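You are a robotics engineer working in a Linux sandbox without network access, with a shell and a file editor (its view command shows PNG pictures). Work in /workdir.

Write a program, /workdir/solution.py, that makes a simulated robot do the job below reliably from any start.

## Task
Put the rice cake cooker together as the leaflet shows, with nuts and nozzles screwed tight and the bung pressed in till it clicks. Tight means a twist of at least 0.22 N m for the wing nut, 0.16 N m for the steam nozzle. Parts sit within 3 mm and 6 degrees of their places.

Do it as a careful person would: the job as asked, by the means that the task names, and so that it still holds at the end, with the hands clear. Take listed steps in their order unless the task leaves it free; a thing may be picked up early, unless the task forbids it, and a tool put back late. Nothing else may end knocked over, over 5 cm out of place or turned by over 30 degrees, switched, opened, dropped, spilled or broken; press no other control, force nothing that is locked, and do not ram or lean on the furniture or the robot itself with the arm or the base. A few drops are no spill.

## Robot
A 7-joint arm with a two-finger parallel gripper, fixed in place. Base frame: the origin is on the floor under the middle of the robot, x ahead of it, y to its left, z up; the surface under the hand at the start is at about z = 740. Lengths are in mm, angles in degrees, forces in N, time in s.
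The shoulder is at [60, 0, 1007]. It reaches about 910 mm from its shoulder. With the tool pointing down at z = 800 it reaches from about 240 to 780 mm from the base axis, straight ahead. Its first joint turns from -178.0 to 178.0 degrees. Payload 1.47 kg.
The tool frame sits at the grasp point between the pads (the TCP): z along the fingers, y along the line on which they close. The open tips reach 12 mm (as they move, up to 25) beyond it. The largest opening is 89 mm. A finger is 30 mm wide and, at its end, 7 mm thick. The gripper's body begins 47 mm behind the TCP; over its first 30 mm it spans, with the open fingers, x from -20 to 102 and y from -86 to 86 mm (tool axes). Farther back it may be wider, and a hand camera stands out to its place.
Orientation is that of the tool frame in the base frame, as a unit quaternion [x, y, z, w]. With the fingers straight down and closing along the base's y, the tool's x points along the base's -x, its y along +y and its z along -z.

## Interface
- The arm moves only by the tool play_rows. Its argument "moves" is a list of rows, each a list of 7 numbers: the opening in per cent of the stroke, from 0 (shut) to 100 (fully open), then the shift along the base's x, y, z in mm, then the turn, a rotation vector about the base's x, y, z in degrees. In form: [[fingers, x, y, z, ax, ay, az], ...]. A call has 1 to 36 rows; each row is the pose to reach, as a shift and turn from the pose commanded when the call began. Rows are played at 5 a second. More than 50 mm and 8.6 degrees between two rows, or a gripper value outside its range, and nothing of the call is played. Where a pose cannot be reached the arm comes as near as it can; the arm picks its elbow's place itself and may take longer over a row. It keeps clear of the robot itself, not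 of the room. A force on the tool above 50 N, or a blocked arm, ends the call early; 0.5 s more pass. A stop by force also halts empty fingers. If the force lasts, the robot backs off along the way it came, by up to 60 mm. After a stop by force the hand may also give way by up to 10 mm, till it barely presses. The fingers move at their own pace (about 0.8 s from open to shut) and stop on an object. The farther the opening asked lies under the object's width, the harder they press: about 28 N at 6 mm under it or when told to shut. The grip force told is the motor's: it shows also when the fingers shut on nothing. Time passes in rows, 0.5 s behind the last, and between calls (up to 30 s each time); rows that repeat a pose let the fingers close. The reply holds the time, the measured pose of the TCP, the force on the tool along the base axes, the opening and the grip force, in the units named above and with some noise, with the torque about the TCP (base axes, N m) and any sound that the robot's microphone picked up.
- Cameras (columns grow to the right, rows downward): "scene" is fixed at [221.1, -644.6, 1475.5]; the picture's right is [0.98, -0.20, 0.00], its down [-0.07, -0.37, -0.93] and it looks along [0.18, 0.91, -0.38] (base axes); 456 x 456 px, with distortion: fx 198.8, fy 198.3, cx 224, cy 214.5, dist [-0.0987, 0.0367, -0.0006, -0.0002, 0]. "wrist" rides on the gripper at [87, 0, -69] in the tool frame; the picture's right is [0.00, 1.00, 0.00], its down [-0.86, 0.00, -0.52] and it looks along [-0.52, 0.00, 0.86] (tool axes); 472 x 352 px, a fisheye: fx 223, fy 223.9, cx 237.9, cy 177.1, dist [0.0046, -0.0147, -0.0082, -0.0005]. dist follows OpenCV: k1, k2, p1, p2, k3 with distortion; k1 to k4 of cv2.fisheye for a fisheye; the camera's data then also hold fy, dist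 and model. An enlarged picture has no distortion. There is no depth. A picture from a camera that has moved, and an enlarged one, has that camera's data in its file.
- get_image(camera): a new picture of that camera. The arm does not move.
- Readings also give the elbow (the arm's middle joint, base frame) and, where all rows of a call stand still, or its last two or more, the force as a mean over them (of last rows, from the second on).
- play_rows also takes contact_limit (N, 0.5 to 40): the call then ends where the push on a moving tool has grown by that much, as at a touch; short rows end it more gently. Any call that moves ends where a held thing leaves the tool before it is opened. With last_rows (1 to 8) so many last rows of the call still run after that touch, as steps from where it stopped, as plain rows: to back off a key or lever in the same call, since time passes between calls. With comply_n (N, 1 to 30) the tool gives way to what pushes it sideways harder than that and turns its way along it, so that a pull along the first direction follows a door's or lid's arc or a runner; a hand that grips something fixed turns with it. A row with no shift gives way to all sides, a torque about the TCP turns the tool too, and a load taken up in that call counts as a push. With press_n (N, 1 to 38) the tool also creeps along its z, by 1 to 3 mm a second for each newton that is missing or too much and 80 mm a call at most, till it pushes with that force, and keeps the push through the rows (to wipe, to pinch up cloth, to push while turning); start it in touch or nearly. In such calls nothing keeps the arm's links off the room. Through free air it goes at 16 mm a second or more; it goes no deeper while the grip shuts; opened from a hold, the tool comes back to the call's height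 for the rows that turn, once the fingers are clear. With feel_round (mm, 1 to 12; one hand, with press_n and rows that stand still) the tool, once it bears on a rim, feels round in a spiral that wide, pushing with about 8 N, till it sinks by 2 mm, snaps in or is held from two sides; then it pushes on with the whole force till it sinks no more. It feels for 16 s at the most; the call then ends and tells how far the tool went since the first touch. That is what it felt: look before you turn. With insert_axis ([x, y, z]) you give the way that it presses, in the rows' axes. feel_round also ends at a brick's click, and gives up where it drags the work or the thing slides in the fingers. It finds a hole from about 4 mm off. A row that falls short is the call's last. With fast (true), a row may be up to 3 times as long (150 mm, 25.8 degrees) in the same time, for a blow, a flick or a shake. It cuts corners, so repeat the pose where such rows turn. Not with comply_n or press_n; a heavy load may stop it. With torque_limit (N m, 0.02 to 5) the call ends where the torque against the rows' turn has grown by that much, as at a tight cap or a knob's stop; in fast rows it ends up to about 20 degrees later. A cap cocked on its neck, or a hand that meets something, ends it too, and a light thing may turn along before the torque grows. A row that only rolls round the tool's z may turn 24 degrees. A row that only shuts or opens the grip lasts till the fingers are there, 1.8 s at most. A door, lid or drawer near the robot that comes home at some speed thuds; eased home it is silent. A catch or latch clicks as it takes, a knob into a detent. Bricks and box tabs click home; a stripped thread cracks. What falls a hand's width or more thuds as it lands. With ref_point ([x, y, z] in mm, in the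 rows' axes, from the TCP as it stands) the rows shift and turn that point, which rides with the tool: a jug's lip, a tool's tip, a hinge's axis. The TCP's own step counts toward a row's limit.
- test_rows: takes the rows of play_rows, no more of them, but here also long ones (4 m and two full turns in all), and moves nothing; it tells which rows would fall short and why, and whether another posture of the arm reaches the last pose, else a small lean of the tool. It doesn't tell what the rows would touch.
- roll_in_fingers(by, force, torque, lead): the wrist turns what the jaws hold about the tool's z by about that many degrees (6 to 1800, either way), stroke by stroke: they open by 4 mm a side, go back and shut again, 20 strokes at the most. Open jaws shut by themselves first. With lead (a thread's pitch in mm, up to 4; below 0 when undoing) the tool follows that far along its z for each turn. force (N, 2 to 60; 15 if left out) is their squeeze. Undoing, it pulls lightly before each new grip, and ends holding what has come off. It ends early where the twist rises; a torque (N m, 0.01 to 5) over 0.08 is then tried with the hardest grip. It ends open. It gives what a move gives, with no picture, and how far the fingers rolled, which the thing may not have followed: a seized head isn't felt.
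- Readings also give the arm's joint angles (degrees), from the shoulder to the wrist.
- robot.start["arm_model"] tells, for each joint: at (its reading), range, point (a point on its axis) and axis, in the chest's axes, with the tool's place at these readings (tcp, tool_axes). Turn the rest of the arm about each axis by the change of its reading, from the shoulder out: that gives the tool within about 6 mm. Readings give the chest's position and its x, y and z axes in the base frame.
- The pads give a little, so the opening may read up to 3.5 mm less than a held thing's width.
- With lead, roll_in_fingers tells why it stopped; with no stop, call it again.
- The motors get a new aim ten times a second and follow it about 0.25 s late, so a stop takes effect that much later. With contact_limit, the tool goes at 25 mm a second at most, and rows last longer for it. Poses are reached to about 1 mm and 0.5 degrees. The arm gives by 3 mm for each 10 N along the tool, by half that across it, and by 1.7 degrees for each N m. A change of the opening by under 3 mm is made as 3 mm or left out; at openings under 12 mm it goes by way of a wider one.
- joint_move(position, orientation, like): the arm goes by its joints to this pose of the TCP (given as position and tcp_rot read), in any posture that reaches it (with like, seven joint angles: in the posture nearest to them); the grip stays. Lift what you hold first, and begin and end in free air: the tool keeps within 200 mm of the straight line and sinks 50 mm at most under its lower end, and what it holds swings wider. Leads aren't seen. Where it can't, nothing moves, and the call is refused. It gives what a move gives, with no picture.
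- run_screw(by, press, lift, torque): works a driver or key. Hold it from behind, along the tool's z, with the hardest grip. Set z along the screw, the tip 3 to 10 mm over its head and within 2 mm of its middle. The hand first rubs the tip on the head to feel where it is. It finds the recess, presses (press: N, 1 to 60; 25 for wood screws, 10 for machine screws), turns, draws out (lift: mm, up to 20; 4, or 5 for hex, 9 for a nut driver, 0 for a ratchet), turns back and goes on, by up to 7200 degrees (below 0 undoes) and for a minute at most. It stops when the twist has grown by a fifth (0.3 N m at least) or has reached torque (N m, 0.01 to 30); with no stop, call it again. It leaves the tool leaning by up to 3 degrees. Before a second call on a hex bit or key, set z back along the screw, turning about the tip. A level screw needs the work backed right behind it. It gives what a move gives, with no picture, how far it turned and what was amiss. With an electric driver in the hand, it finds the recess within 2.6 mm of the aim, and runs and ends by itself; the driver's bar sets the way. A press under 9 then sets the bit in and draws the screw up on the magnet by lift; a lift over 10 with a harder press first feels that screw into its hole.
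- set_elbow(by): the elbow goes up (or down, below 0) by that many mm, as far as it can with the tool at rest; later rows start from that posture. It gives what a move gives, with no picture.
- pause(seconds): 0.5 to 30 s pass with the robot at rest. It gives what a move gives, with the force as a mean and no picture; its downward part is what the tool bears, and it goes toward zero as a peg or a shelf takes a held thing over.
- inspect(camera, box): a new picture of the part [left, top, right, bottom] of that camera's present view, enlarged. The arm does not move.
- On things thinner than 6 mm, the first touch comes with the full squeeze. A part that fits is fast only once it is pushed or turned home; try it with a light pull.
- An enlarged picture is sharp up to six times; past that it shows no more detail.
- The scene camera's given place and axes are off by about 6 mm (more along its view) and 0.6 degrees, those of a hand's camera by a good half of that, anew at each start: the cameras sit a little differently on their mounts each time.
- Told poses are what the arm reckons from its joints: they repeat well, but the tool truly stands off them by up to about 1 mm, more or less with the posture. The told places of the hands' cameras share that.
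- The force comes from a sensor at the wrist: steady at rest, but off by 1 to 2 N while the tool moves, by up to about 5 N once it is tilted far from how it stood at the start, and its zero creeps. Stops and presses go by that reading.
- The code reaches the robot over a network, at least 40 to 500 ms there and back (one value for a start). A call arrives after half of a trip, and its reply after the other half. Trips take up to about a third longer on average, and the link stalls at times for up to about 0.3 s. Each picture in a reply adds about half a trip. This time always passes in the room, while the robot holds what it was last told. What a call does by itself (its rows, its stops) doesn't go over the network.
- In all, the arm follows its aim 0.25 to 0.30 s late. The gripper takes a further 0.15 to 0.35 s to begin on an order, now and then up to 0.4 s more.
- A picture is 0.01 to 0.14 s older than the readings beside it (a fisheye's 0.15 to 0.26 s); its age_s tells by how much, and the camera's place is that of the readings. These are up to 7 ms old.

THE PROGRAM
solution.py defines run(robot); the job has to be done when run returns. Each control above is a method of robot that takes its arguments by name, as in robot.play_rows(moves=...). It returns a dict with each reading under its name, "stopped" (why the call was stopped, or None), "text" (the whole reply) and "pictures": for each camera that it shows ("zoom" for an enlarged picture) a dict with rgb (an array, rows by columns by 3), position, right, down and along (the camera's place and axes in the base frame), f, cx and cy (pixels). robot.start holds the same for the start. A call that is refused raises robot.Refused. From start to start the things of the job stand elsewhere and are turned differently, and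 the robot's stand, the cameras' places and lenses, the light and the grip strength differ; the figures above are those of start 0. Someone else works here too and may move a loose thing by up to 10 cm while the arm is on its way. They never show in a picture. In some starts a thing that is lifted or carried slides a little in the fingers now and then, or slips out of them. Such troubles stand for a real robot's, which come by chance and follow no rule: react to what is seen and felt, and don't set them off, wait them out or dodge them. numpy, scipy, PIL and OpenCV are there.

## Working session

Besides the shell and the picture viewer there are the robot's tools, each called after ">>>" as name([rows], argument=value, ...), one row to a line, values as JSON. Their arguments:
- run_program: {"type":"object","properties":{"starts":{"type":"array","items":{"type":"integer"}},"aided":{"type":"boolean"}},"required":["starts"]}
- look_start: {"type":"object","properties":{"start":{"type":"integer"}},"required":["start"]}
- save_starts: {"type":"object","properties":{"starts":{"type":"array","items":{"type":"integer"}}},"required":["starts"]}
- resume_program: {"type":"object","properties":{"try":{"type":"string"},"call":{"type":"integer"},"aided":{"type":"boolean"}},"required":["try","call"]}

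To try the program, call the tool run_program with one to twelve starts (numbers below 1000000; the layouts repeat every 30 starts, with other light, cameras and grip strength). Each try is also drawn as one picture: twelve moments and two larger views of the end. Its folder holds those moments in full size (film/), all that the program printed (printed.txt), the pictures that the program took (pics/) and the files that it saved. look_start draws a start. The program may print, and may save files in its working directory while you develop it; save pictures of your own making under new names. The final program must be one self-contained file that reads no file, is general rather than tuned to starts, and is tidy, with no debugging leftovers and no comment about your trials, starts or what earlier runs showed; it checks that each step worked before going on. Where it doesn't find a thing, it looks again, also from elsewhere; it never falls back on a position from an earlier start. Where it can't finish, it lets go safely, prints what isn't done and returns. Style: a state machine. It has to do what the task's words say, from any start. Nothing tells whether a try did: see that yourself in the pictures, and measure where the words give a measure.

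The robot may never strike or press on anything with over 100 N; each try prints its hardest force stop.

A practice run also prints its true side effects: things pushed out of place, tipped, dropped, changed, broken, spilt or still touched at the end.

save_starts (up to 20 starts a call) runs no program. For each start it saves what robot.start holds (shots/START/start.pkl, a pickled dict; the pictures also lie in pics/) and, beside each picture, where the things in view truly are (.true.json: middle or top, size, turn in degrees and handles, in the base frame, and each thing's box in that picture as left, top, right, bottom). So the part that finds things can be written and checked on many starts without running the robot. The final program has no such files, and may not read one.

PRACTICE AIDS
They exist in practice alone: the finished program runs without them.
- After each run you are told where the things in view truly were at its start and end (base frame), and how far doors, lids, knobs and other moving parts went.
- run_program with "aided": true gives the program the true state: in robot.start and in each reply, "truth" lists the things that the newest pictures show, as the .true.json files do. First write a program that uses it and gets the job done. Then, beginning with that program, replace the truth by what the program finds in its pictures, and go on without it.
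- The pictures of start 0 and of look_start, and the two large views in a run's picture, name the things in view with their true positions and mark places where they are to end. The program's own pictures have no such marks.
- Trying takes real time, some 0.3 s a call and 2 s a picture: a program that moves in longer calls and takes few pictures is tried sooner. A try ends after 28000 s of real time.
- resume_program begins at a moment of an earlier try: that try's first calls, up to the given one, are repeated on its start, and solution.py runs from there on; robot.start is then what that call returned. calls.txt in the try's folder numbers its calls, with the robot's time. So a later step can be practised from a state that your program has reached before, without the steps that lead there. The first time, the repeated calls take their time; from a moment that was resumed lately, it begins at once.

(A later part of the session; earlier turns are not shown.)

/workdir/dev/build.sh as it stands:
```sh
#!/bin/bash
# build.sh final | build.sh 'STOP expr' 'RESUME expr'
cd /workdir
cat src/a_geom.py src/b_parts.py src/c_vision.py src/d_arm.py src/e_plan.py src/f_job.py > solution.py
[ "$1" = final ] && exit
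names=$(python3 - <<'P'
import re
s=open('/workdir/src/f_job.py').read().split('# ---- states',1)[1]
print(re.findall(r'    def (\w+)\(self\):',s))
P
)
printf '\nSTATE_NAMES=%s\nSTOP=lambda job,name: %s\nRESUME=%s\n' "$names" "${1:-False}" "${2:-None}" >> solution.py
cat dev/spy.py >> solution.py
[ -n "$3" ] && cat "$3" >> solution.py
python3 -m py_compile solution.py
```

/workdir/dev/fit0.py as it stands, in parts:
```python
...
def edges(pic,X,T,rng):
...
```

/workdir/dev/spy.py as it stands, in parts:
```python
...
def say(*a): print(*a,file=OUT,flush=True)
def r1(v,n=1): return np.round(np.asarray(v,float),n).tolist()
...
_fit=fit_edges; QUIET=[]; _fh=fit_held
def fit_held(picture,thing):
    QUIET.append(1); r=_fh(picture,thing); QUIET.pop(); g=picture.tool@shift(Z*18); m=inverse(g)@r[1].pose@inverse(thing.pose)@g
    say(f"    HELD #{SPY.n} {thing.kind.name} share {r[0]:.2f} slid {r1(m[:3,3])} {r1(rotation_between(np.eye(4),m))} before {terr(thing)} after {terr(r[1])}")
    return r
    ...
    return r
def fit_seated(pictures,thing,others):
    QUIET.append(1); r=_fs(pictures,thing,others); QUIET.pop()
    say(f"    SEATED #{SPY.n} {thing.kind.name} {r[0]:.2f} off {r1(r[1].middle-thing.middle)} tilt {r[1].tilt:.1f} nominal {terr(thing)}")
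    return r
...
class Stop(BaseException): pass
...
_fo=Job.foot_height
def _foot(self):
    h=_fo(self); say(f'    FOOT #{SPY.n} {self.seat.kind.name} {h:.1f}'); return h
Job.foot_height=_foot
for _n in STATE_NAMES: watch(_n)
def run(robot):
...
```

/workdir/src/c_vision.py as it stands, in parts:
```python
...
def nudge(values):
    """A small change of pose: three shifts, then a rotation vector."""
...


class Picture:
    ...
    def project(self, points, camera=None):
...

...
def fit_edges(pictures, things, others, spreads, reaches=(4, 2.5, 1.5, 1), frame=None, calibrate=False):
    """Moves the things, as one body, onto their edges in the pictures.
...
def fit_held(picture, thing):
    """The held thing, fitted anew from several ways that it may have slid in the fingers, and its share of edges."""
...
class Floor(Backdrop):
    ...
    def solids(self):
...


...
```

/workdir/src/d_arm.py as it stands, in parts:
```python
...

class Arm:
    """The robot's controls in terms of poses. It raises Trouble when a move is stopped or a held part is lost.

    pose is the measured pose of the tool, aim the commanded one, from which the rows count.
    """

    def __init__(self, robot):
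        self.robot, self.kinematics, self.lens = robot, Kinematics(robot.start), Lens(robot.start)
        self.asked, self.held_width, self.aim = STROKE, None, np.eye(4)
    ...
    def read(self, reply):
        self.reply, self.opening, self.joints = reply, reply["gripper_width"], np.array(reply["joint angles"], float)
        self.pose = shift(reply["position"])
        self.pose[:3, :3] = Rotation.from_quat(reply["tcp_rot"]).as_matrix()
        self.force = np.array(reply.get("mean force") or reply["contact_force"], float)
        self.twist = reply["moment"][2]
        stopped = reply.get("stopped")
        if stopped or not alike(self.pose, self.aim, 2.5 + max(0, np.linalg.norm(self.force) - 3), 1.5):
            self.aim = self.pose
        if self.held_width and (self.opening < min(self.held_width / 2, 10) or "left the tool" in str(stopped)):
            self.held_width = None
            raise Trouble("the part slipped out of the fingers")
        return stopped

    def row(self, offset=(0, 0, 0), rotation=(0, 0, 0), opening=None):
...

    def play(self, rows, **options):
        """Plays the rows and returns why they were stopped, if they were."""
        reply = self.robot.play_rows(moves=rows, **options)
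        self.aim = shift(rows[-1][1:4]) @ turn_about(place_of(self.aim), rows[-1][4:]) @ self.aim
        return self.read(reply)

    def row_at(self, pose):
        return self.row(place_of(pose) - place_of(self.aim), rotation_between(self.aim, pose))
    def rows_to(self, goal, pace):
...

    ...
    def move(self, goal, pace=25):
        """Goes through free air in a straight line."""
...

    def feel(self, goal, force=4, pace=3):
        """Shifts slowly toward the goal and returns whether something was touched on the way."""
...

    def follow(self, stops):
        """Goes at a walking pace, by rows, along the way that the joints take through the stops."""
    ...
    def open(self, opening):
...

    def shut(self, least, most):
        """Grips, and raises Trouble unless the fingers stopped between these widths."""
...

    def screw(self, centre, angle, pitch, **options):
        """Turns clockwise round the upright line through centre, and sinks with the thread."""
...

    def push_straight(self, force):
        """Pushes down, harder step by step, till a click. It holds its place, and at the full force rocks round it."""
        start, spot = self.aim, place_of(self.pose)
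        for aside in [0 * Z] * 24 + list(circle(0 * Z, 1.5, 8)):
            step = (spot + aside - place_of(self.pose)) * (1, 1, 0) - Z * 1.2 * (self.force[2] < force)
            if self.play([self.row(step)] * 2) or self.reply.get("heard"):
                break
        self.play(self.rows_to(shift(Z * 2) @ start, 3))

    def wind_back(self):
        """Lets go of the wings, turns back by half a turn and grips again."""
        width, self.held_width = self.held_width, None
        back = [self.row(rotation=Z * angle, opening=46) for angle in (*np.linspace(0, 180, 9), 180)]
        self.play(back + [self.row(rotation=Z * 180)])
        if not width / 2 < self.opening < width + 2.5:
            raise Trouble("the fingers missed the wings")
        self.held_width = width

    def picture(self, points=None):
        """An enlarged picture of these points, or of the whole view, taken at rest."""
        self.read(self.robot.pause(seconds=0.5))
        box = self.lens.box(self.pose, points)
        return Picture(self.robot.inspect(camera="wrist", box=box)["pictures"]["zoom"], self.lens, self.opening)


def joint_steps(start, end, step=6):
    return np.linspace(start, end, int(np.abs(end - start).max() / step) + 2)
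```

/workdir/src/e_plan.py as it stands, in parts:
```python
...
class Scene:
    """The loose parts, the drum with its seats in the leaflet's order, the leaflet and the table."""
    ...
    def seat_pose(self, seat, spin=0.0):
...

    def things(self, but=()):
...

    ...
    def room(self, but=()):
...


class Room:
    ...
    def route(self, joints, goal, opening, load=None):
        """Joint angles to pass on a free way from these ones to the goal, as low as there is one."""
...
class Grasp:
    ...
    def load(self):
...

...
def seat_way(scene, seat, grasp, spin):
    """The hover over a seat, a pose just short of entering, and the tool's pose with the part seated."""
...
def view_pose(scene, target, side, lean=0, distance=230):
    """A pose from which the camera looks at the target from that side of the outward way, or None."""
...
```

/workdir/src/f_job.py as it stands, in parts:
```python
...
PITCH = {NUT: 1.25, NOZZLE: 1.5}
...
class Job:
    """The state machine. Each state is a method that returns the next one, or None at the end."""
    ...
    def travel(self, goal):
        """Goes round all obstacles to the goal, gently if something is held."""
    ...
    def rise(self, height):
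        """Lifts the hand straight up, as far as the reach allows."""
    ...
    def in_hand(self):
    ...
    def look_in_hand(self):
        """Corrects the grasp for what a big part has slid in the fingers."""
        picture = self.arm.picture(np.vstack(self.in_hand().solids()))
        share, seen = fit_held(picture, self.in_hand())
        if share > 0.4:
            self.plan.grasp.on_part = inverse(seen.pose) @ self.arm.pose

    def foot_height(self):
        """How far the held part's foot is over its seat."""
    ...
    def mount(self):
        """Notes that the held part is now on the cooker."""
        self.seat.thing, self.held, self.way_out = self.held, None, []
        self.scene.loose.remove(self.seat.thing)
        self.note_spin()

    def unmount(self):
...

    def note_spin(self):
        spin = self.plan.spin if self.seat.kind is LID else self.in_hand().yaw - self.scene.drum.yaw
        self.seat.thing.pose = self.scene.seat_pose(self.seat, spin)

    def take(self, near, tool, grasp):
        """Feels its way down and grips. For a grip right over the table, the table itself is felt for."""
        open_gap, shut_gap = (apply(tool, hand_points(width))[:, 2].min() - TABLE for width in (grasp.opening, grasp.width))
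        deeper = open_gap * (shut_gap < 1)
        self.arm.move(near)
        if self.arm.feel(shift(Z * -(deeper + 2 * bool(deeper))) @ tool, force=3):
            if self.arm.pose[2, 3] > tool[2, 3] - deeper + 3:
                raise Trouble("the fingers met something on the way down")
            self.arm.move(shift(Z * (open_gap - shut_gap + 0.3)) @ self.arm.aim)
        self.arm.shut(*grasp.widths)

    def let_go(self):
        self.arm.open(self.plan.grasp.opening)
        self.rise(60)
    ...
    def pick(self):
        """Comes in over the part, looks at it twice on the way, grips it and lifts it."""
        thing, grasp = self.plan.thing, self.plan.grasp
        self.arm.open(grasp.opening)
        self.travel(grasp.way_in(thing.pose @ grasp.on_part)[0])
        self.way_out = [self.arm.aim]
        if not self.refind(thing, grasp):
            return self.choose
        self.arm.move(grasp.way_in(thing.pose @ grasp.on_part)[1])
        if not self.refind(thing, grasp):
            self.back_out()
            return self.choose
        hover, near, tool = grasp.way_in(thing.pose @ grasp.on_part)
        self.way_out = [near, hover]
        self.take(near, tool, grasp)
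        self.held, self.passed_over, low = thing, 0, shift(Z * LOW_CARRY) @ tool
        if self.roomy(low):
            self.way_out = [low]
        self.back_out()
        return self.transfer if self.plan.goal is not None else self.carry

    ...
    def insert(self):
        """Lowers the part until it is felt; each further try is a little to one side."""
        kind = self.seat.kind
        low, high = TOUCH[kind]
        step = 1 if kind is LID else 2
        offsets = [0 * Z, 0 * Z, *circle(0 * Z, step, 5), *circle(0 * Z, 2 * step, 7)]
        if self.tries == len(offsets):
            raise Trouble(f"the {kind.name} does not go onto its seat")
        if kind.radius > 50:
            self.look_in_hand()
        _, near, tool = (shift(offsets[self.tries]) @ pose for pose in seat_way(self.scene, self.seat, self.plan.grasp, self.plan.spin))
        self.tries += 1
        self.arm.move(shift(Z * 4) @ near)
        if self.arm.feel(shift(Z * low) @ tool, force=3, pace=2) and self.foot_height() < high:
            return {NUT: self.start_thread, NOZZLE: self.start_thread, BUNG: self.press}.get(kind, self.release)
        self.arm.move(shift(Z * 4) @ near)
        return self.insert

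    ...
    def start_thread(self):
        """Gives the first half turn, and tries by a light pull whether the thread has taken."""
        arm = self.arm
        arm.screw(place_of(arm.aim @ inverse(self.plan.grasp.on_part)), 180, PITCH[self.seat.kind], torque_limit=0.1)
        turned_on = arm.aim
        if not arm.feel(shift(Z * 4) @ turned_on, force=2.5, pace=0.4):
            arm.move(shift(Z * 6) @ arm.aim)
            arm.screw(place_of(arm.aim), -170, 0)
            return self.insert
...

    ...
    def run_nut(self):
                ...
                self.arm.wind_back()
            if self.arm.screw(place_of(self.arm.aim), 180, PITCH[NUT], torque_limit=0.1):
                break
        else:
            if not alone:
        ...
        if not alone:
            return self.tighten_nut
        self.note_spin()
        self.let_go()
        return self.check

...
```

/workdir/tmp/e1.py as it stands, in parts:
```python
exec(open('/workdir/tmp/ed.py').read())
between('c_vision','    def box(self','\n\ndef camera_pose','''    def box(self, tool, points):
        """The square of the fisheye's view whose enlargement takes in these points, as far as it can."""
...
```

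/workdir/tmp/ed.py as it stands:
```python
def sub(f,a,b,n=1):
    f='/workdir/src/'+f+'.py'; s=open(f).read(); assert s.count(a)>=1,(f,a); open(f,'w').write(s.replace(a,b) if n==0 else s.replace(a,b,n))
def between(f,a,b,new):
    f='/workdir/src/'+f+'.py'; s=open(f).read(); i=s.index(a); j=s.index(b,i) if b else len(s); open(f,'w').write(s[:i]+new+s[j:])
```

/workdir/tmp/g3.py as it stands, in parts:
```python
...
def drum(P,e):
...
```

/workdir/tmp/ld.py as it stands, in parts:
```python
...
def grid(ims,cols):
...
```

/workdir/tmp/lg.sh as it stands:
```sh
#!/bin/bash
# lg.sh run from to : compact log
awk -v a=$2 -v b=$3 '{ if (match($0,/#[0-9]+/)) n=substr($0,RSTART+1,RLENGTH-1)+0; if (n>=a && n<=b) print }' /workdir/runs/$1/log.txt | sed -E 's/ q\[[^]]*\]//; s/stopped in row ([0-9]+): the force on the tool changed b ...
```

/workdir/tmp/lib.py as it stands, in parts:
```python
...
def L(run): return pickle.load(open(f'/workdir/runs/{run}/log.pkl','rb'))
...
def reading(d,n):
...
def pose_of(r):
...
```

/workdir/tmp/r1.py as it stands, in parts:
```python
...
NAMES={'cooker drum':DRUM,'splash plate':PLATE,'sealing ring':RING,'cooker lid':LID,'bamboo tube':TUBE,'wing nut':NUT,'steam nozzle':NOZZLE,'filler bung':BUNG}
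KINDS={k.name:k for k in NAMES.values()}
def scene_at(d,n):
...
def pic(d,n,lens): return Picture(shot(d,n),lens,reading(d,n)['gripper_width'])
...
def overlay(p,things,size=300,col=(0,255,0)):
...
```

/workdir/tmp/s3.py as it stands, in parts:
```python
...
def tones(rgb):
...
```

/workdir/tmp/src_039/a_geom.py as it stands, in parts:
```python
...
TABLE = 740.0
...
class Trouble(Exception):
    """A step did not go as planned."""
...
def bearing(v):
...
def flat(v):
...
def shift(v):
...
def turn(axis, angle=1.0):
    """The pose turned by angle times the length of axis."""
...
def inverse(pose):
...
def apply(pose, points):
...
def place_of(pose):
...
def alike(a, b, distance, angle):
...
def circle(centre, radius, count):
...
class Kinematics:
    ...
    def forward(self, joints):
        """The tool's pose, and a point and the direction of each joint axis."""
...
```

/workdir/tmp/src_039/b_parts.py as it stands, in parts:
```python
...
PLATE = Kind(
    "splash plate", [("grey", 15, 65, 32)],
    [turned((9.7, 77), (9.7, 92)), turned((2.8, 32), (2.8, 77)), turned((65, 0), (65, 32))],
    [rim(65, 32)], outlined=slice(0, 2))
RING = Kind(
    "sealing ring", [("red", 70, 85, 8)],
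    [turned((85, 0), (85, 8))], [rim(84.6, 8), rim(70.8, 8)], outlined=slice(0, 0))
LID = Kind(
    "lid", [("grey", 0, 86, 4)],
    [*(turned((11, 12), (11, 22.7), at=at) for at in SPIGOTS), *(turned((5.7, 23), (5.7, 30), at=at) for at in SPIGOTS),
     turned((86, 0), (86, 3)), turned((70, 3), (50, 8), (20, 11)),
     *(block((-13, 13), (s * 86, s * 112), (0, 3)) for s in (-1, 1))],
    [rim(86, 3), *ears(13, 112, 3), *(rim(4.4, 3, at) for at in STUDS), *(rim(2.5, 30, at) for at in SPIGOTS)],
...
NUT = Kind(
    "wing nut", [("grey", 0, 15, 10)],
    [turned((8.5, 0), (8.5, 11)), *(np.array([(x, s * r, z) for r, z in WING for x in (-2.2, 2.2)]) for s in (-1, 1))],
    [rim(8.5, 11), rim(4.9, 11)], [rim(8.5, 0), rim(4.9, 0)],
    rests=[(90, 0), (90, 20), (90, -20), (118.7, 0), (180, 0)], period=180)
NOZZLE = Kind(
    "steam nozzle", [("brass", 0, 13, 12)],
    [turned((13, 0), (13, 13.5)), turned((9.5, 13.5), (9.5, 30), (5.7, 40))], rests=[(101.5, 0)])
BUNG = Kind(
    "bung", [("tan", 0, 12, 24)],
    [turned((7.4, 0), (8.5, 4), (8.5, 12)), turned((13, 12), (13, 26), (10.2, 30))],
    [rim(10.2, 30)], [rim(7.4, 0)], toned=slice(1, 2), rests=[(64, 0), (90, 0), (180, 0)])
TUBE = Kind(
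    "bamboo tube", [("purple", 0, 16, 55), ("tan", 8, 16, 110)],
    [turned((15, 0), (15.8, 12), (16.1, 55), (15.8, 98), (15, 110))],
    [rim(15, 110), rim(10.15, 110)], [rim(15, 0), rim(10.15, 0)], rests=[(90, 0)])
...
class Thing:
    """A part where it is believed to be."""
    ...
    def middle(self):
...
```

```bash
cd /workdir; python3 tmp/pv.py 4 380 043_start40:688,715,801 043_start46:876; tmp/lg.sh 043_start40 705 730 170
```

```text
 REC #706 bamboo tube 0.95 moved [-0.3,0.5,0] 0 err[-0.7,0.4,0] yaw tilt 0/0
 #707 t1629.8 play 1 [51.8,-0.3,0.5,0,0,0,0] p[152.8,592,881.3] w46.5 F[-0.9,-0.2,-0.7] M0.01 
 #708 t1633.3 play 13 [51.8,0,0,-36.6,0,0,0] {cl3} p[152.6,592.2,843.5] w46.5 F[-0.9,-0.2,-0.4] M0.01 
 #709 t1635.2 play 2 [0,0,0,0,0,0,0] p[152.7,592.4,844.3] w30.8 F[-0.87,-0.2,-0.34] M0.01 
 #710 t1636.5 play 2 [0,0,0,32,0,0,0] p[152.8,591.9,875.9] w30.8 F[-0.8,-0.5,-1.9] M0.01 
== #710 t1636.5 carry seat bamboo tube 
 #711 t1641.0 play 18 [0,329.5,-123.2,184,0,0,7.1] p[482.9,468.6,1060.5] w30.8 F[-1.2,-0.2,-1.5] M0.01 
 FIT #713 drumx11 1pic spr0 share 0.80 hits 357 moved [0.1,-0.2,0] [0,0,0.1] before err[-0.3,0.2,0] yaw0.2 tilt 0/0 after err[-0.2,0,0] yaw0.3 tilt 0/0
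== #713 t1641.0 insert seat bamboo tube 
 HELD #715 bamboo tube share 0.89 slid [-1.7,0.1,1.7] [-0.1,4.5,0] before err[0.4,0.4,27] yaw tilt 0/1 after err[1,0.9,25.4] yaw tilt 4/1
 #716 t1646.2 play 2 [0,2.4,2.1,-35.5,-3,3.4,0.1] p[484.3,471.2,1037.4] w29.7 F[-2.2,-0.1,15.2] M0.01 
 #717 t1647.3 play 1 [0,0,0,0,0,0,0] p[484.4,471.3,1037.4] w29.7 F[-2.19,-0.26,15.65] M0.01 
!! TROUBLE insert the arm was stopped: it fell short
== #717 t1647.3 recover seat bamboo tube 
 #718 t1649.4 play 2 [0,-2.4,-2.1,35.5,3,-3.4,-0.1] p[482.2,469.2,1060.1] w29.7 F[-0.8,0.1,-1] M0.01 
 #719 t1654.0 play 17 [0,-265.4,118.3,-182.5,-3.9,2.5,31.8] p[217.6,587.4,877.5] w29.7 F[-0.6,-0.1,-1] M0.01 
 #720 t1655.9 play 1 [0,0,0,-10,0,0,0] p[217.2,587.4,867.8] w29.7 F[-0.8,-0.1,-1.1] M0.02 
 #721 t1657.4 play 12 [0,0,0,-34,0,0,0] {cl3} p[217.3,587.6,866.8] w29.7 F[-0.9,0.2,-0.4] M0.02 TOUCH r3 
 #722 t1659.1 play 1 [56.3,0,0,0,0,0,0] p[217.3,587.7,866.8] w49.7 F[-0.89,0.15,-0.66] M0.01 
 #723 t1660.9 play 4 [56.3,0,0,59.2,0,0,0] p[217.3,587.6,926.1] w49.7 F[-0.8,-0.2,-0.9] M0.01 
== #723 t1660.9 survey seat bamboo tube 
 #724 t1662.5 play 1 [100,0,0,0,0,0,0] p[217.4,587.7,926.1] w88.9 F[-0.89,-0.11,-0.75] M0.01 
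 #725 t1665.0 join p[203.4,394.5,1126.3] w88.9 F[-0.5,0,-0.5] M-0.02 
 #728 t1668.7 join p[-49.6,405.7,1125.8] w88.9 F[-0.7,0,-0.8] M-0.03 
```

View /workdir/tmp/a.png

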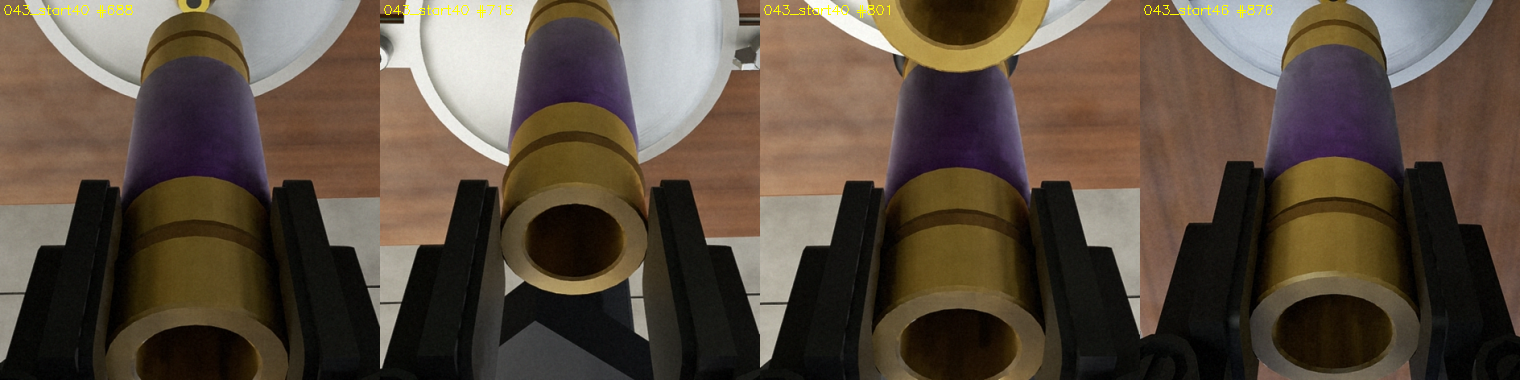

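```bash
cd /workdir; cat > tmp/h1.py <<'E'
__name__='x'
exec(open('/workdir/tmp/r1.py').read())
import glob,os
def fit2(picture, thing, sp):
    kind, grip = thing.kind, picture.tool @ shift(Z * 18)
    down = -grip[2, :3]
    spreads = (sp[0], 0.3, sp[1], 3 if kind is RING else 0.3, 6, 8 if kind in (LID, RING) else 0)
    slides = [(*(down * depth), 0, 0, 0) for depth in ((0, 4, 9, 14, 20, 26) if kind is TUBE else (0, 4, 9))]
    slides += [(*(down * 2), 0, pitch, 0) for pitch in (-6, 6)] + [(0, 0, 0, 0, 0, yaw) for yaw in (-10, -5, 5, 10) if kind is LID]
    fits = []
    for slide in slides:
        seen = Thing(kind, grip @ nudge(slide) @ inverse(grip) @ thing.pose)
        share, _ = fit_edges([picture], [seen], [], spreads, (4, 2.5, 1.5, 1) if kind.radius > 60 else (2.5, 1.5, 1), grip)
        fits.append((share + 0.05 * (not fits), seen))
    return max(fits, key=first)
def err(t,truth):
    U=[u for u in truth if NAMES.get(u['name']) is t.kind]
    if not U: return np.full(4,np.nan)
    u=min(U,key=lambda u:np.linalg.norm(t.middle-u['centre'])); return np.r_[t.middle-u['centre'],t.tilt-u['tilt']]
R={}
for run in sys.argv[1:]:
    d=L(run)
    for n,(nm,kw,r) in enumerate(d['log'],1+d['n0']):
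        if nm!='inspect': continue
        name,s,sc,lens=scene_at(d,n)
        if name!='insert': continue
        g=s['plan'][1]; p=pic(d,n,lens); t=Thing(KINDS[g['kind']],pose_of(reading(d,n))@inverse(g['on_part']))
        es=[err(t,r['truth'])]+[err(f[1],r['truth']) for f in (fit_held(p,t),fit2(p,t,(0.15,4)),fit2(p,t,(0.5,4)))]
        R.setdefault(t.kind.name,[]).append(es)
        if np.abs(es).max()>3.5: print(run,n,t.kind.name[-4:],*[np.round(e,1).tolist() for e in es])
for k,v in R.items():
    v=np.array(v); print(k,len(v),'xy',np.round(np.nanmean(np.hypot(v[...,0],v[...,1]),0),2),'z',np.round(np.nanmean(np.abs(v[...,2]),0),2),'tilt',np.round(np.nanmean(np.abs(v[...,3]),0),2))
E
time python3 tmp/h1.py $(ls runs | grep -E '^043')
```

```text
043_start40 715 tube [0.4, 0.4, 27.0, -0.7] [1.0, 0.9, 25.4, 3.3] [1.5, 1.2, 1.5, 0.1] [1.5, 1.2, 1.5, 0.1]
043_start40 801 tube [1.9, 1.6, 5.7, -1.9] [1.1, 1.2, 4.2, -0.5] [1.2, 1.3, 4.6, -0.7] [1.1, 1.3, 4.4, -0.6]
splash plate 12 xy [0.63 0.7  0.7  0.69] z [0.67 0.52 0.44 0.49] tilt [0.16 0.82 0.61 0.65]
sealing ring 14 xy [0.56 0.81 0.82 0.82] z [0.34 0.66 0.67 0.67] tilt [0.22 0.24 0.24 0.24]
lid 11 xy [0.69 0.73 0.73 0.73] z [0.21 0.8  0.8  0.8 ] tilt [0.17 0.25 0.25 0.25]
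bamboo tube 28 xy [0.87 1.84 1.67 1.83] z [1.35 2.72 1.65 1.83] tilt [0.28 0.8  0.66 0.67]
real	1m4.852s
user	1m4.338s
sys	0m0.567s
```

```bash
cd /workdir; python3 - <<'E'
s=open('tmp/h1.py').read()
a=s.index('def fit2'); b=s.index('def err')
s=s[:a]+'''def fit2(picture, thing, sp):
    kind, big = thing.kind, thing.kind.radius > 60
    grip = shift(apply(picture.tool, Z * 18)) @ turn(Z, bearing(picture.tool[:3, 1]) - 90)
    spreads = (4 * big, sp[0] or 0.3 * big, 4, 3 if kind is RING else 0.3*(big or sp[1]), 6, 8 if kind in (LID, RING) else 0)
    slides = [(0, 0, -depth, 0, 0, 0) for depth in ((0, 4, 9) if big else (0, 4, 9, 14, 20, 26))]
    slides += [(0, 0, -2, 0, pitch, 0) for pitch in (-6, 6)] + [(0, 0, 0, 0, 0, yaw) for yaw in (-10, -5, 5, 10) if kind is LID]
    fits = []
    for slide in slides:
        seen = Thing(kind, grip @ nudge(slide) @ inverse(grip) @ thing.pose)
        share, _ = fit_edges([picture], [seen], [], spreads, (4, 2.5, 1.5, 1) if big else (2.5, 1.5, 1), grip)
        fits.append((share + 0.05 * (not fits), seen))
    return max(fits, key=first)
'''+s[b:]
s=s.replace('(0.15,4)','(0,0)').replace('(0.5,4)','(0.3,1)')
open('tmp/h1.py','w').write(s)
E
python3 tmp/h1.py $(ls runs | grep -E '^0(43|39)')
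```

```text
039_start40 186 lid [0.8, 0.2, 4.7, -0.7] [0.5, -0.0, 0.9, -0.2] [0.5, -0.0, 0.9, -0.2] [0.5, -0.0, 0.9, -0.2]
043_start40 715 tube [0.4, 0.4, 27.0, -0.7] [1.0, 0.9, 25.4, 3.3] [1.4, 1.4, 26.7, 1.4] [0.7, 0.4, -0.1, -0.8]
043_start40 801 tube [1.9, 1.6, 5.7, -1.9] [1.1, 1.2, 4.2, -0.5] [0.4, 0.1, 1.3, 2.1] [1.8, 2.2, 6.1, -1.3]
splash plate 24 xy [0.68 0.7  0.7  0.7 ] z [0.64 0.39 0.38 0.38] tilt [0.15 0.59 0.52 0.52]
sealing ring 30 xy [0.67 0.86 0.85 0.85] z [0.37 0.72 0.71 0.71] tilt [0.22 0.3  0.3  0.3 ]
lid 40 xy [0.66 0.65 0.64 0.64] z [0.62 0.77 0.77 0.77] tilt [0.22 0.29 0.29 0.29]
bamboo tube 55 xy [0.9  1.92 0.9  0.96] z [0.85 2.11 0.87 0.48] tilt [0.27 0.67 0.38 0.45]
```

```bash
cd /workdir; cat > tmp/h2.py <<'E'
__name__='x'
exec(open('/workdir/tmp/r1.py').read())
ims=[]
for run,n in (('043_start40',715),('043_start40',801),('043_start40',688),('043_start44',721)):
    d=L(run); name,s,sc,lens=scene_at(d,n); g=s['plan'][1]; p=pic(d,n,lens); t=Thing(TUBE,pose_of(reading(d,n))@inverse(g['on_part']))
    grip = shift(apply(p.tool, Z * 18)) @ turn(Z, bearing(p.tool[:3, 1]) - 90); out=[]
    for depth in (0,4,9,14,20,26):
        seen=Thing(TUBE,shift(-Z*depth)@t.pose); sh,h=fit_edges([p],[seen],[],(0,0.3,4,0.3,6,0),(2.5,1.5,1),grip); out.append((sh,seen)); print(depth,'%.2f'%sh,h,'%.1f'%(t.middle-seen.middle)[2],end=' | ')
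    print(); ims.append(overlay(p,[max(out,key=first)[1]],380))
    # purple along the near side
    side=p.tool[:3,0]; zs=np.arange(0,110,4.0); pts=apply(t.pose,zs[:,None]*Z)+side*15.8
    print([int(z) for z,v in zip(zs,cv2.remap(p.tones['purple'],p.project(pts).astype(np.float32)[None],None,cv2.INTER_LINEAR)[0]) if v>0.4])
cv2.imwrite('tmp/a.png',grid(ims,4))
E
python3 tmp/h2.py
```

```text
0 0.82 78 0.3 | 4 0.84 85 3.7 | 9 0.69 88 9.9 | 14 0.76 97 14.2 | 20 0.80 107 20.2 | 26 0.94 133 27.1 | 
[8, 12, 16, 20, 24, 28, 32, 36, 40, 44, 48, 52]
0 0.73 64 -0.4 | 4 0.77 72 3.2 | 9 0.68 77 8.4 | 14 0.68 85 14.1 | 20 0.68 88 20.6 | 26 0.62 85 26.5 | 
[40, 44, 48, 52, 60, 68, 76]
0 0.95 89 0.5 | 4 0.85 86 3.5 | 9 0.72 94 8.9 | 14 0.71 91 14.4 | 20 0.61 80 19.5 | 26 0.61 85 24.1 | 
[32, 36, 40, 44, 48, 52, 56, 60, 64, 68, 72, 76, 80]
0 0.83 91 -0.8 | 4 0.80 88 3.2 | 9 0.63 74 8.9 | 14 0.67 79 12.6 | 20 0.56 71 20.2 | 26 0.55 73 27.7 | 
[36, 40, 44, 48, 52, 56, 60, 64, 68, 72, 76, 80]
```

View /workdir/tmp/a.png

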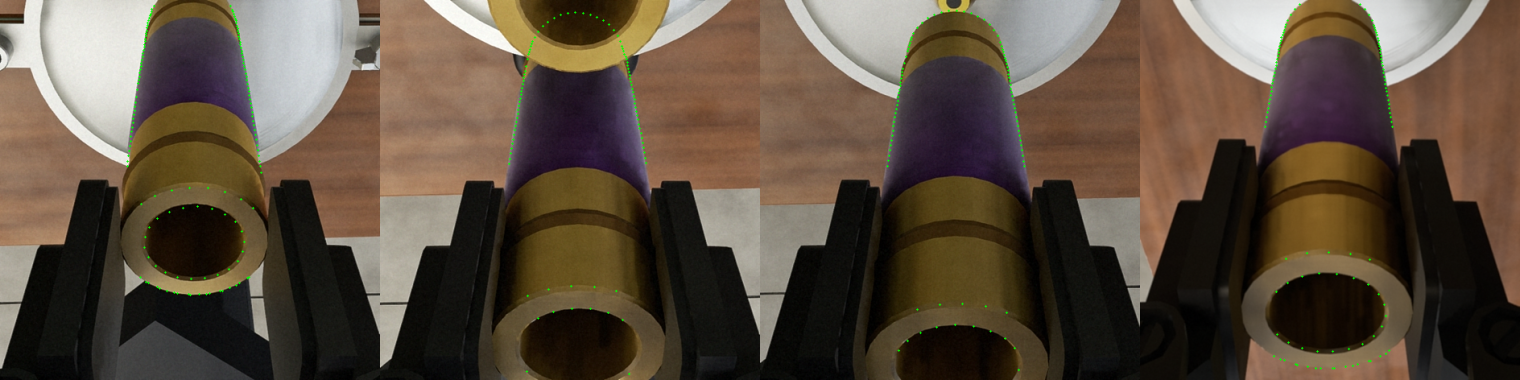

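```bash
cd /workdir; cp -r src tmp/src_043; python3 - <<'E'
exec(open('tmp/ed.py').read())
between('c_vision','def fit_held','def fit_seated','''def fit_held(picture, thing, others):
    """The held thing, fitted anew from several ways that it may have slid in the fingers, and its share of edges."""
    kind, big = thing.kind, thing.kind.radius > 60
    grip = shift(apply(picture.tool, Z * 18)) @ turn(Z, bearing(picture.tool[:3, 1]) - 90)
    spreads = (4 * big, 0.3, 4, 3 if kind is RING else 0.3, 6, 8 if kind in (LID, RING) else 0)
    slides = [(0, 0, -depth, 0, 0, 0) for depth in ((0, 4, 9) if big else (0, 4, 9, 14, 20, 26))]
    slides += [(0, 0, -2, 0, pitch, 0) for pitch in (-6, 6)] + [(0, 0, 0, 0, 0, yaw) for yaw in (-10, -5, 5, 10) if kind is LID]
    fits = []
    for slide in slides:
        seen = Thing(kind, grip @ nudge(slide) @ inverse(grip) @ thing.pose)
        share, _ = fit_edges([picture], [seen], others, spreads, (4, 2.5, 1.5, 1) if big else (2.5, 1.5, 1), grip)
        fits.append((share + 0.05 * (not fits), seen))
    return max(fits, key=first)


''')
sub('f_job','''        picture = self.arm.picture(np.vstack(self.in_hand().solids()))
        share, seen = fit_held(picture, self.in_hand())''','''        points = np.vstack(self.in_hand().solids())
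        picture = self.arm.picture(np.vstack([points + Z * 6, points - Z * 26]))
        share, seen = fit_held(picture, self.in_hand(), [thing for thing in self.scene.cooker if thing.kind is TUBE])''')
sub('d_arm','''        stopped = reply.get("stopped")
        if stopped or not alike(self.pose, self.aim, 2.5 + max(0, np.linalg.norm(self.force) - 3), 1.5):''','''        stopped, load = reply.get("stopped"), max(0, np.linalg.norm(self.force) - 3)
        if stopped or not alike(self.pose, self.aim, 2.5 + load, 1.5 + load / 5):''')
sub('d_arm','''        return self.read(reply)

    def row_at''','''        stopped = self.read(reply)
        if "press_n" in options:
            self.aim = shift(Z * (self.pose[2, 3] - GIVE * self.force[2] - self.aim[2, 3])) @ self.aim
        return stopped

    def row_at''')
sub('d_arm','''class Arm:''','''GIVE = 0.3  # How far the arm yields along the tool, per newton.
CLEAR_OF_WINGS = 56


class Arm:''')
sub('d_arm','''        self.play(self.rows_to(shift(Z * 2) @ start, 3))
''','''        self.move(shift(Z * 2) @ start, pace=3)
''')
between('d_arm','    def wind_back','    def picture','''    def wind_back(self):
        """Lets go of the wings, turns back by half a turn and grips again."""
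        self.held_width = None
        self.grip_wings(180)

    def grip_wings(self, angle=0):
        """Turns anticlockwise with open fingers and shuts them. Pads that meet the wings' tips come again from farther round."""
        for turned in (angle, -60, -60):
            steps = np.linspace(0, turned, int(abs(turned) / 22.5 + 0.99) + 1)
            self.play([self.row(rotation=Z * step, opening=CLEAR_OF_WINGS) for step in (*steps, turned)] +
                      [self.row(rotation=Z * turned, opening=0)])
            if 2 < self.opening < 6.5:
                self.asked, self.held_width = 0, self.opening
                return
        raise Trouble("the fingers missed the wings")

''')
sub('f_job','''    def take(self, near, tool, grasp):
        """Feels its way down and grips. For a grip right over the table, the table itself is felt for."""''','''    def reach_down(self, near, tool, grasp):
        """Feels its way down round a part. For a grip right over the table, the table itself is felt for."""''')
sub('f_job','''            self.arm.move(shift(Z * (open_gap - shut_gap + 0.3)) @ self.arm.aim)
        self.arm.shut''','''            self.arm.move(shift(Z * (open_gap - shut_gap + 0.3)) @ self.arm.aim)

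    def take(self, near, tool, grasp):
        self.reach_down(near, tool, grasp)
        self.arm.shut''')
sub('f_job','''        self.arm.open(grasp.opening)
        self.travel(shift(Z * 20) @ tool)
        self.take(shift(Z * 20) @ tool, tool, grasp)
        return {NUT: self.tighten_nut if self.seat.tight else self.run_nut, NOZZLE: self.roll_nozzle, BUNG: self.press}[thing.kind]
''','''        self.arm.open(CLEAR_OF_WINGS if thing.kind is NUT else grasp.opening)
        self.travel(shift(Z * 20) @ tool)
        self.reach_down(shift(Z * 20) @ tool, tool, grasp)
        if thing.kind is NUT:
            self.arm.grip_wings()
            return self.tighten_nut if self.seat.tight else self.run_nut
        self.arm.shut(*grasp.widths)
        return self.roll_nozzle if thing.kind is NOZZLE else self.press
''')
sub('f_job','''        self.note_spin()
''','''        self.note_pose()
''',0)
between('f_job','    def note_spin','    def reach_down','''    def note_pose(self):
        """Notes how the part in the fingers is turned on its seat, and how high a nut still stands."""
        spin = self.plan.spin if self.seat.kind is LID else self.in_hand().yaw - self.scene.drum.yaw
        lift = max(0, self.foot_height()) * (self.seat.kind is NUT)
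        self.seat.thing.pose = shift(Z * lift) @ self.scene.seat_pose(self.seat, spin)

''')
sub('f_job','''            if self.arm.screw(place_of(self.arm.aim), 180, PITCH[NUT], torque_limit=0.1):
                break
''','''            seated = self.arm.screw(place_of(self.arm.aim), 180, PITCH[NUT], torque_limit=0.1)
            self.note_pose()
            if seated:
                break
''')
sub('f_job','''            return self.tighten_nut
        self.note_pose()
''','''            return self.tighten_nut
''')
sub('f_job','''180, PITCH[self.seat.kind], torque_limit=0.1)''','''180, PITCH[self.seat.kind], torque_limit=0.1, press_n=4)''')
sub('f_job','''        self.arm.move(shift(Z * 4) @ near)
        if self.arm.feel(shift(Z * low) @ tool, force=3, pace=2) and self.foot_height() < high:
            return''','''        self.arm.move(shift(Z * max(4, self.arm.aim[2, 3] - near[2, 3])) @ near)
        touched = self.arm.feel(near, force=4, pace=5) or self.arm.feel(shift(Z * low) @ tool, force=3, pace=2)
        if touched and self.foot_height() < high:
            return''')
E
sed -i 's/^def fit_held(picture,thing):/def fit_held(picture,thing,others):/; s/r=_fh(picture,thing)/r=_fh(picture,thing,others)/' dev/spy.py
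python3 - <<'E'
import pickle,numpy as np
d=pickle.load(open('/workdir/runs/043_start46/log.pkl','rb'))
print(d['start']['arm_model']['range'])
E
grep -E 'FOOT' runs/043_*/log.txt | awk '{print $(NF-1), $NF}' | sort -k1,1 -k2n | awk '{a[$1]=a[$1]" "$2} END{for(k in a) print k, a[k]}'
```

```text
[[-175.0, 175.0], [-116.0, 118.0], [-175.0, 175.0], [-3.0, 181.0], [-175.0, 175.0], [-95.0, 178.0], [-175.0, 175.0]]
bung  9.5 9.6 9.6 9.8 10.0 10.4 10.5 10.7 15.2
nut  5.8 6.0 6.2 6.2 6.3 6.3 6.3 6.3 6.4 6.4 6.6 6.7 6.8 6.8 7.0 7.0 7.3 7.3 7.4 7.4 7.7 7.8 8.3 8.3 8.4 9.9
lid  0.0 0.5 0.6 0.8 0.9 1.0 1.1 1.1 1.1 1.2 1.4
plate  -0.3 -0.1 0.1 0.2 0.3 0.5 0.9 1.0 1.2 1.4 1.6 1.8
ring  -0.4 0.2 1.4 1.8 1.9 2.0 2.2 2.2 2.3 2.5 2.8 3.1 3.7 4.2
tube  -0.3 -0.2 0.7 0.7 0.9 1.1 1.4 1.5 1.6 2.1 2.1 2.2 2.3 2.3 2.4 2.6 2.7 2.9 2.9 3.0 3.0 3.3 3.3 3.5 3.6 4.2 6.0
nozzle  5.1 5.2 5.2 5.2 5.2 5.3 5.3 5.4 5.4 5.4 5.5 5.5 5.5 5.5 5.6 5.7 5.7 5.7 5.8 5.8 5.8 5.8 5.9 6.1 6.5 6.8 7.3 7.7
```

```bash
cd /workdir; python3 - <<'E'
exec(open('tmp/ed.py').read())
sub('f_job','self.arm.feel(near, force=4, pace=5) or','self.arm.feel(shift(Z * 4) @ near, force=4, pace=5) or')
s=open('dev/spy.py').read()
s=s.replace("h=_fo(self); say(f'    FOOT #{SPY.n} {self.seat.kind.name} {h:.1f}'); return h","h=_fo(self)\n    if self.held: say(f'    FOOT #{SPY.n} {self.seat.kind.name} {h:.1f}')\n    return h")
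open('dev/spy.py','w').write(s)
E
cat > dev/d1.py <<'E'

# drop tests near the cooker: data only
import zlib
def setup(job):
    global RNG,MODE
    RNG=np.random.default_rng(zlib.crc32(job.arm.robot.start['pictures']['wrist']['rgb'].tobytes())+SEED)
    MODE=RNG.choice(['plate','ring','lid','lid','small','small','tubes']); say('MODE',MODE)
SEED=1; MODE=None; DROPS=[]
def drop_at(self,dist):
    scene=self.scene; load=self.plan.grasp.load
    stops=scene.room([self.held]).route(self.arm.joints,seat_way(scene,self.seat,self.plan.grasp,self.plan.spin)[0],round(self.arm.opening),load)
    goal=place_of(scene.seat_pose(self.seat)); done=[stops[0]]
    for a,b in zip(stops,stops[1:]):
        for q in joint_steps(a,b,0.4):
            c=place_of(self.arm.kinematics.forward(q)[0]@inverse(self.plan.grasp.on_part))
            if flat(c-goal)<dist: break
        else: done.append(b); continue
        done.append(q); break
    self.arm.follow(done); t=self.in_hand(); kind=t.kind
    self.arm.open(self.plan.grasp.opening+20); self.arm.read(SPY.pause(seconds=2)); self.rise(70)
    DROPS.append(SPY.n); thing,self.held=self.held,None
    return t,thing
def report(self,t,pics=True):
    seen={}
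    if pics:
        self.arm.open(20); drum=self.scene.drum
        for side,lean in ((0,25),(80,0),(-80,0),(160,0)):
            pose=view_pose(self.scene,apply(drum.pose,Z*90),side,lean,330)
            if pose is None: continue
            self.travel(pose); self.arm.picture(np.vstack([circle(apply(drum.pose,Z*z),215,16) for z in (0,130)]))
            for u in SPY.truth:
                if NAMES.get(u['name']) is t.kind: seen[tuple(u['centre'])]=u
    inv=inverse(self.scene.drum.pose)
    known=[o.middle for o in self.scene.things() if o.kind is t.kind]
    new=[u for c,u in seen.items() if all(np.linalg.norm(k-c)>6 for k in known)]
    say('DROP',SPY.n,t.kind.name,'from',r1(apply(inv,t.middle),0),'to',[(r1(apply(inv,u['centre']),0),'r%.0f'%flat(apply(inv,u['centre'])),u['tilt']) for u in new])
    return new
_carry=Job.carry
def carry(self):
    if MODE is None: setup(self)
    kind=self.seat.kind
    if {'plate':PLATE,'ring':RING,'lid':LID}.get(MODE) is kind:
        t,thing=drop_at(self,RNG.uniform(20,170)); self.scene.loose.remove(thing); new=report(self,t); self.troubles=self.plans=0
        if len(DROPS)>4 or not new or new[0]['tilt']>3 or new[0]['centre'][2]>TABLE+kind.middle[2]+3: raise Stop()
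        return self.survey
    if MODE=='small' and kind.radius<60 or MODE=='tubes' and kind in (BUNG,TUBE):
        t,thing=drop_at(self,RNG.uniform(3,110)); self.scene.loose.remove(thing); new=report(self,t)
        for u in new[:1]:
            o=Thing(kind,shift(np.array(u['centre'])-kind.middle)); GHOSTS.append(o)
        self.scene.seats.remove(self.seat); self.troubles=self.plans=0
        return self.choose
    return _carry(self)
GHOSTS=[]
_th=Scene.things
Scene.things=lambda s,but=(): _th(s,but)+GHOSTS
Job.carry=carry
_ns=Scene.next_seat
def next_seat(s):
    if MODE=='tubes': s.seats=[q for q in s.seats if q.kind is not NUT]
    return _ns(s)
Scene.next_seat=next_seat
E
dev/build.sh "job.troubles>=3" None dev/d1.py && echo ok
```

```text
ok
```

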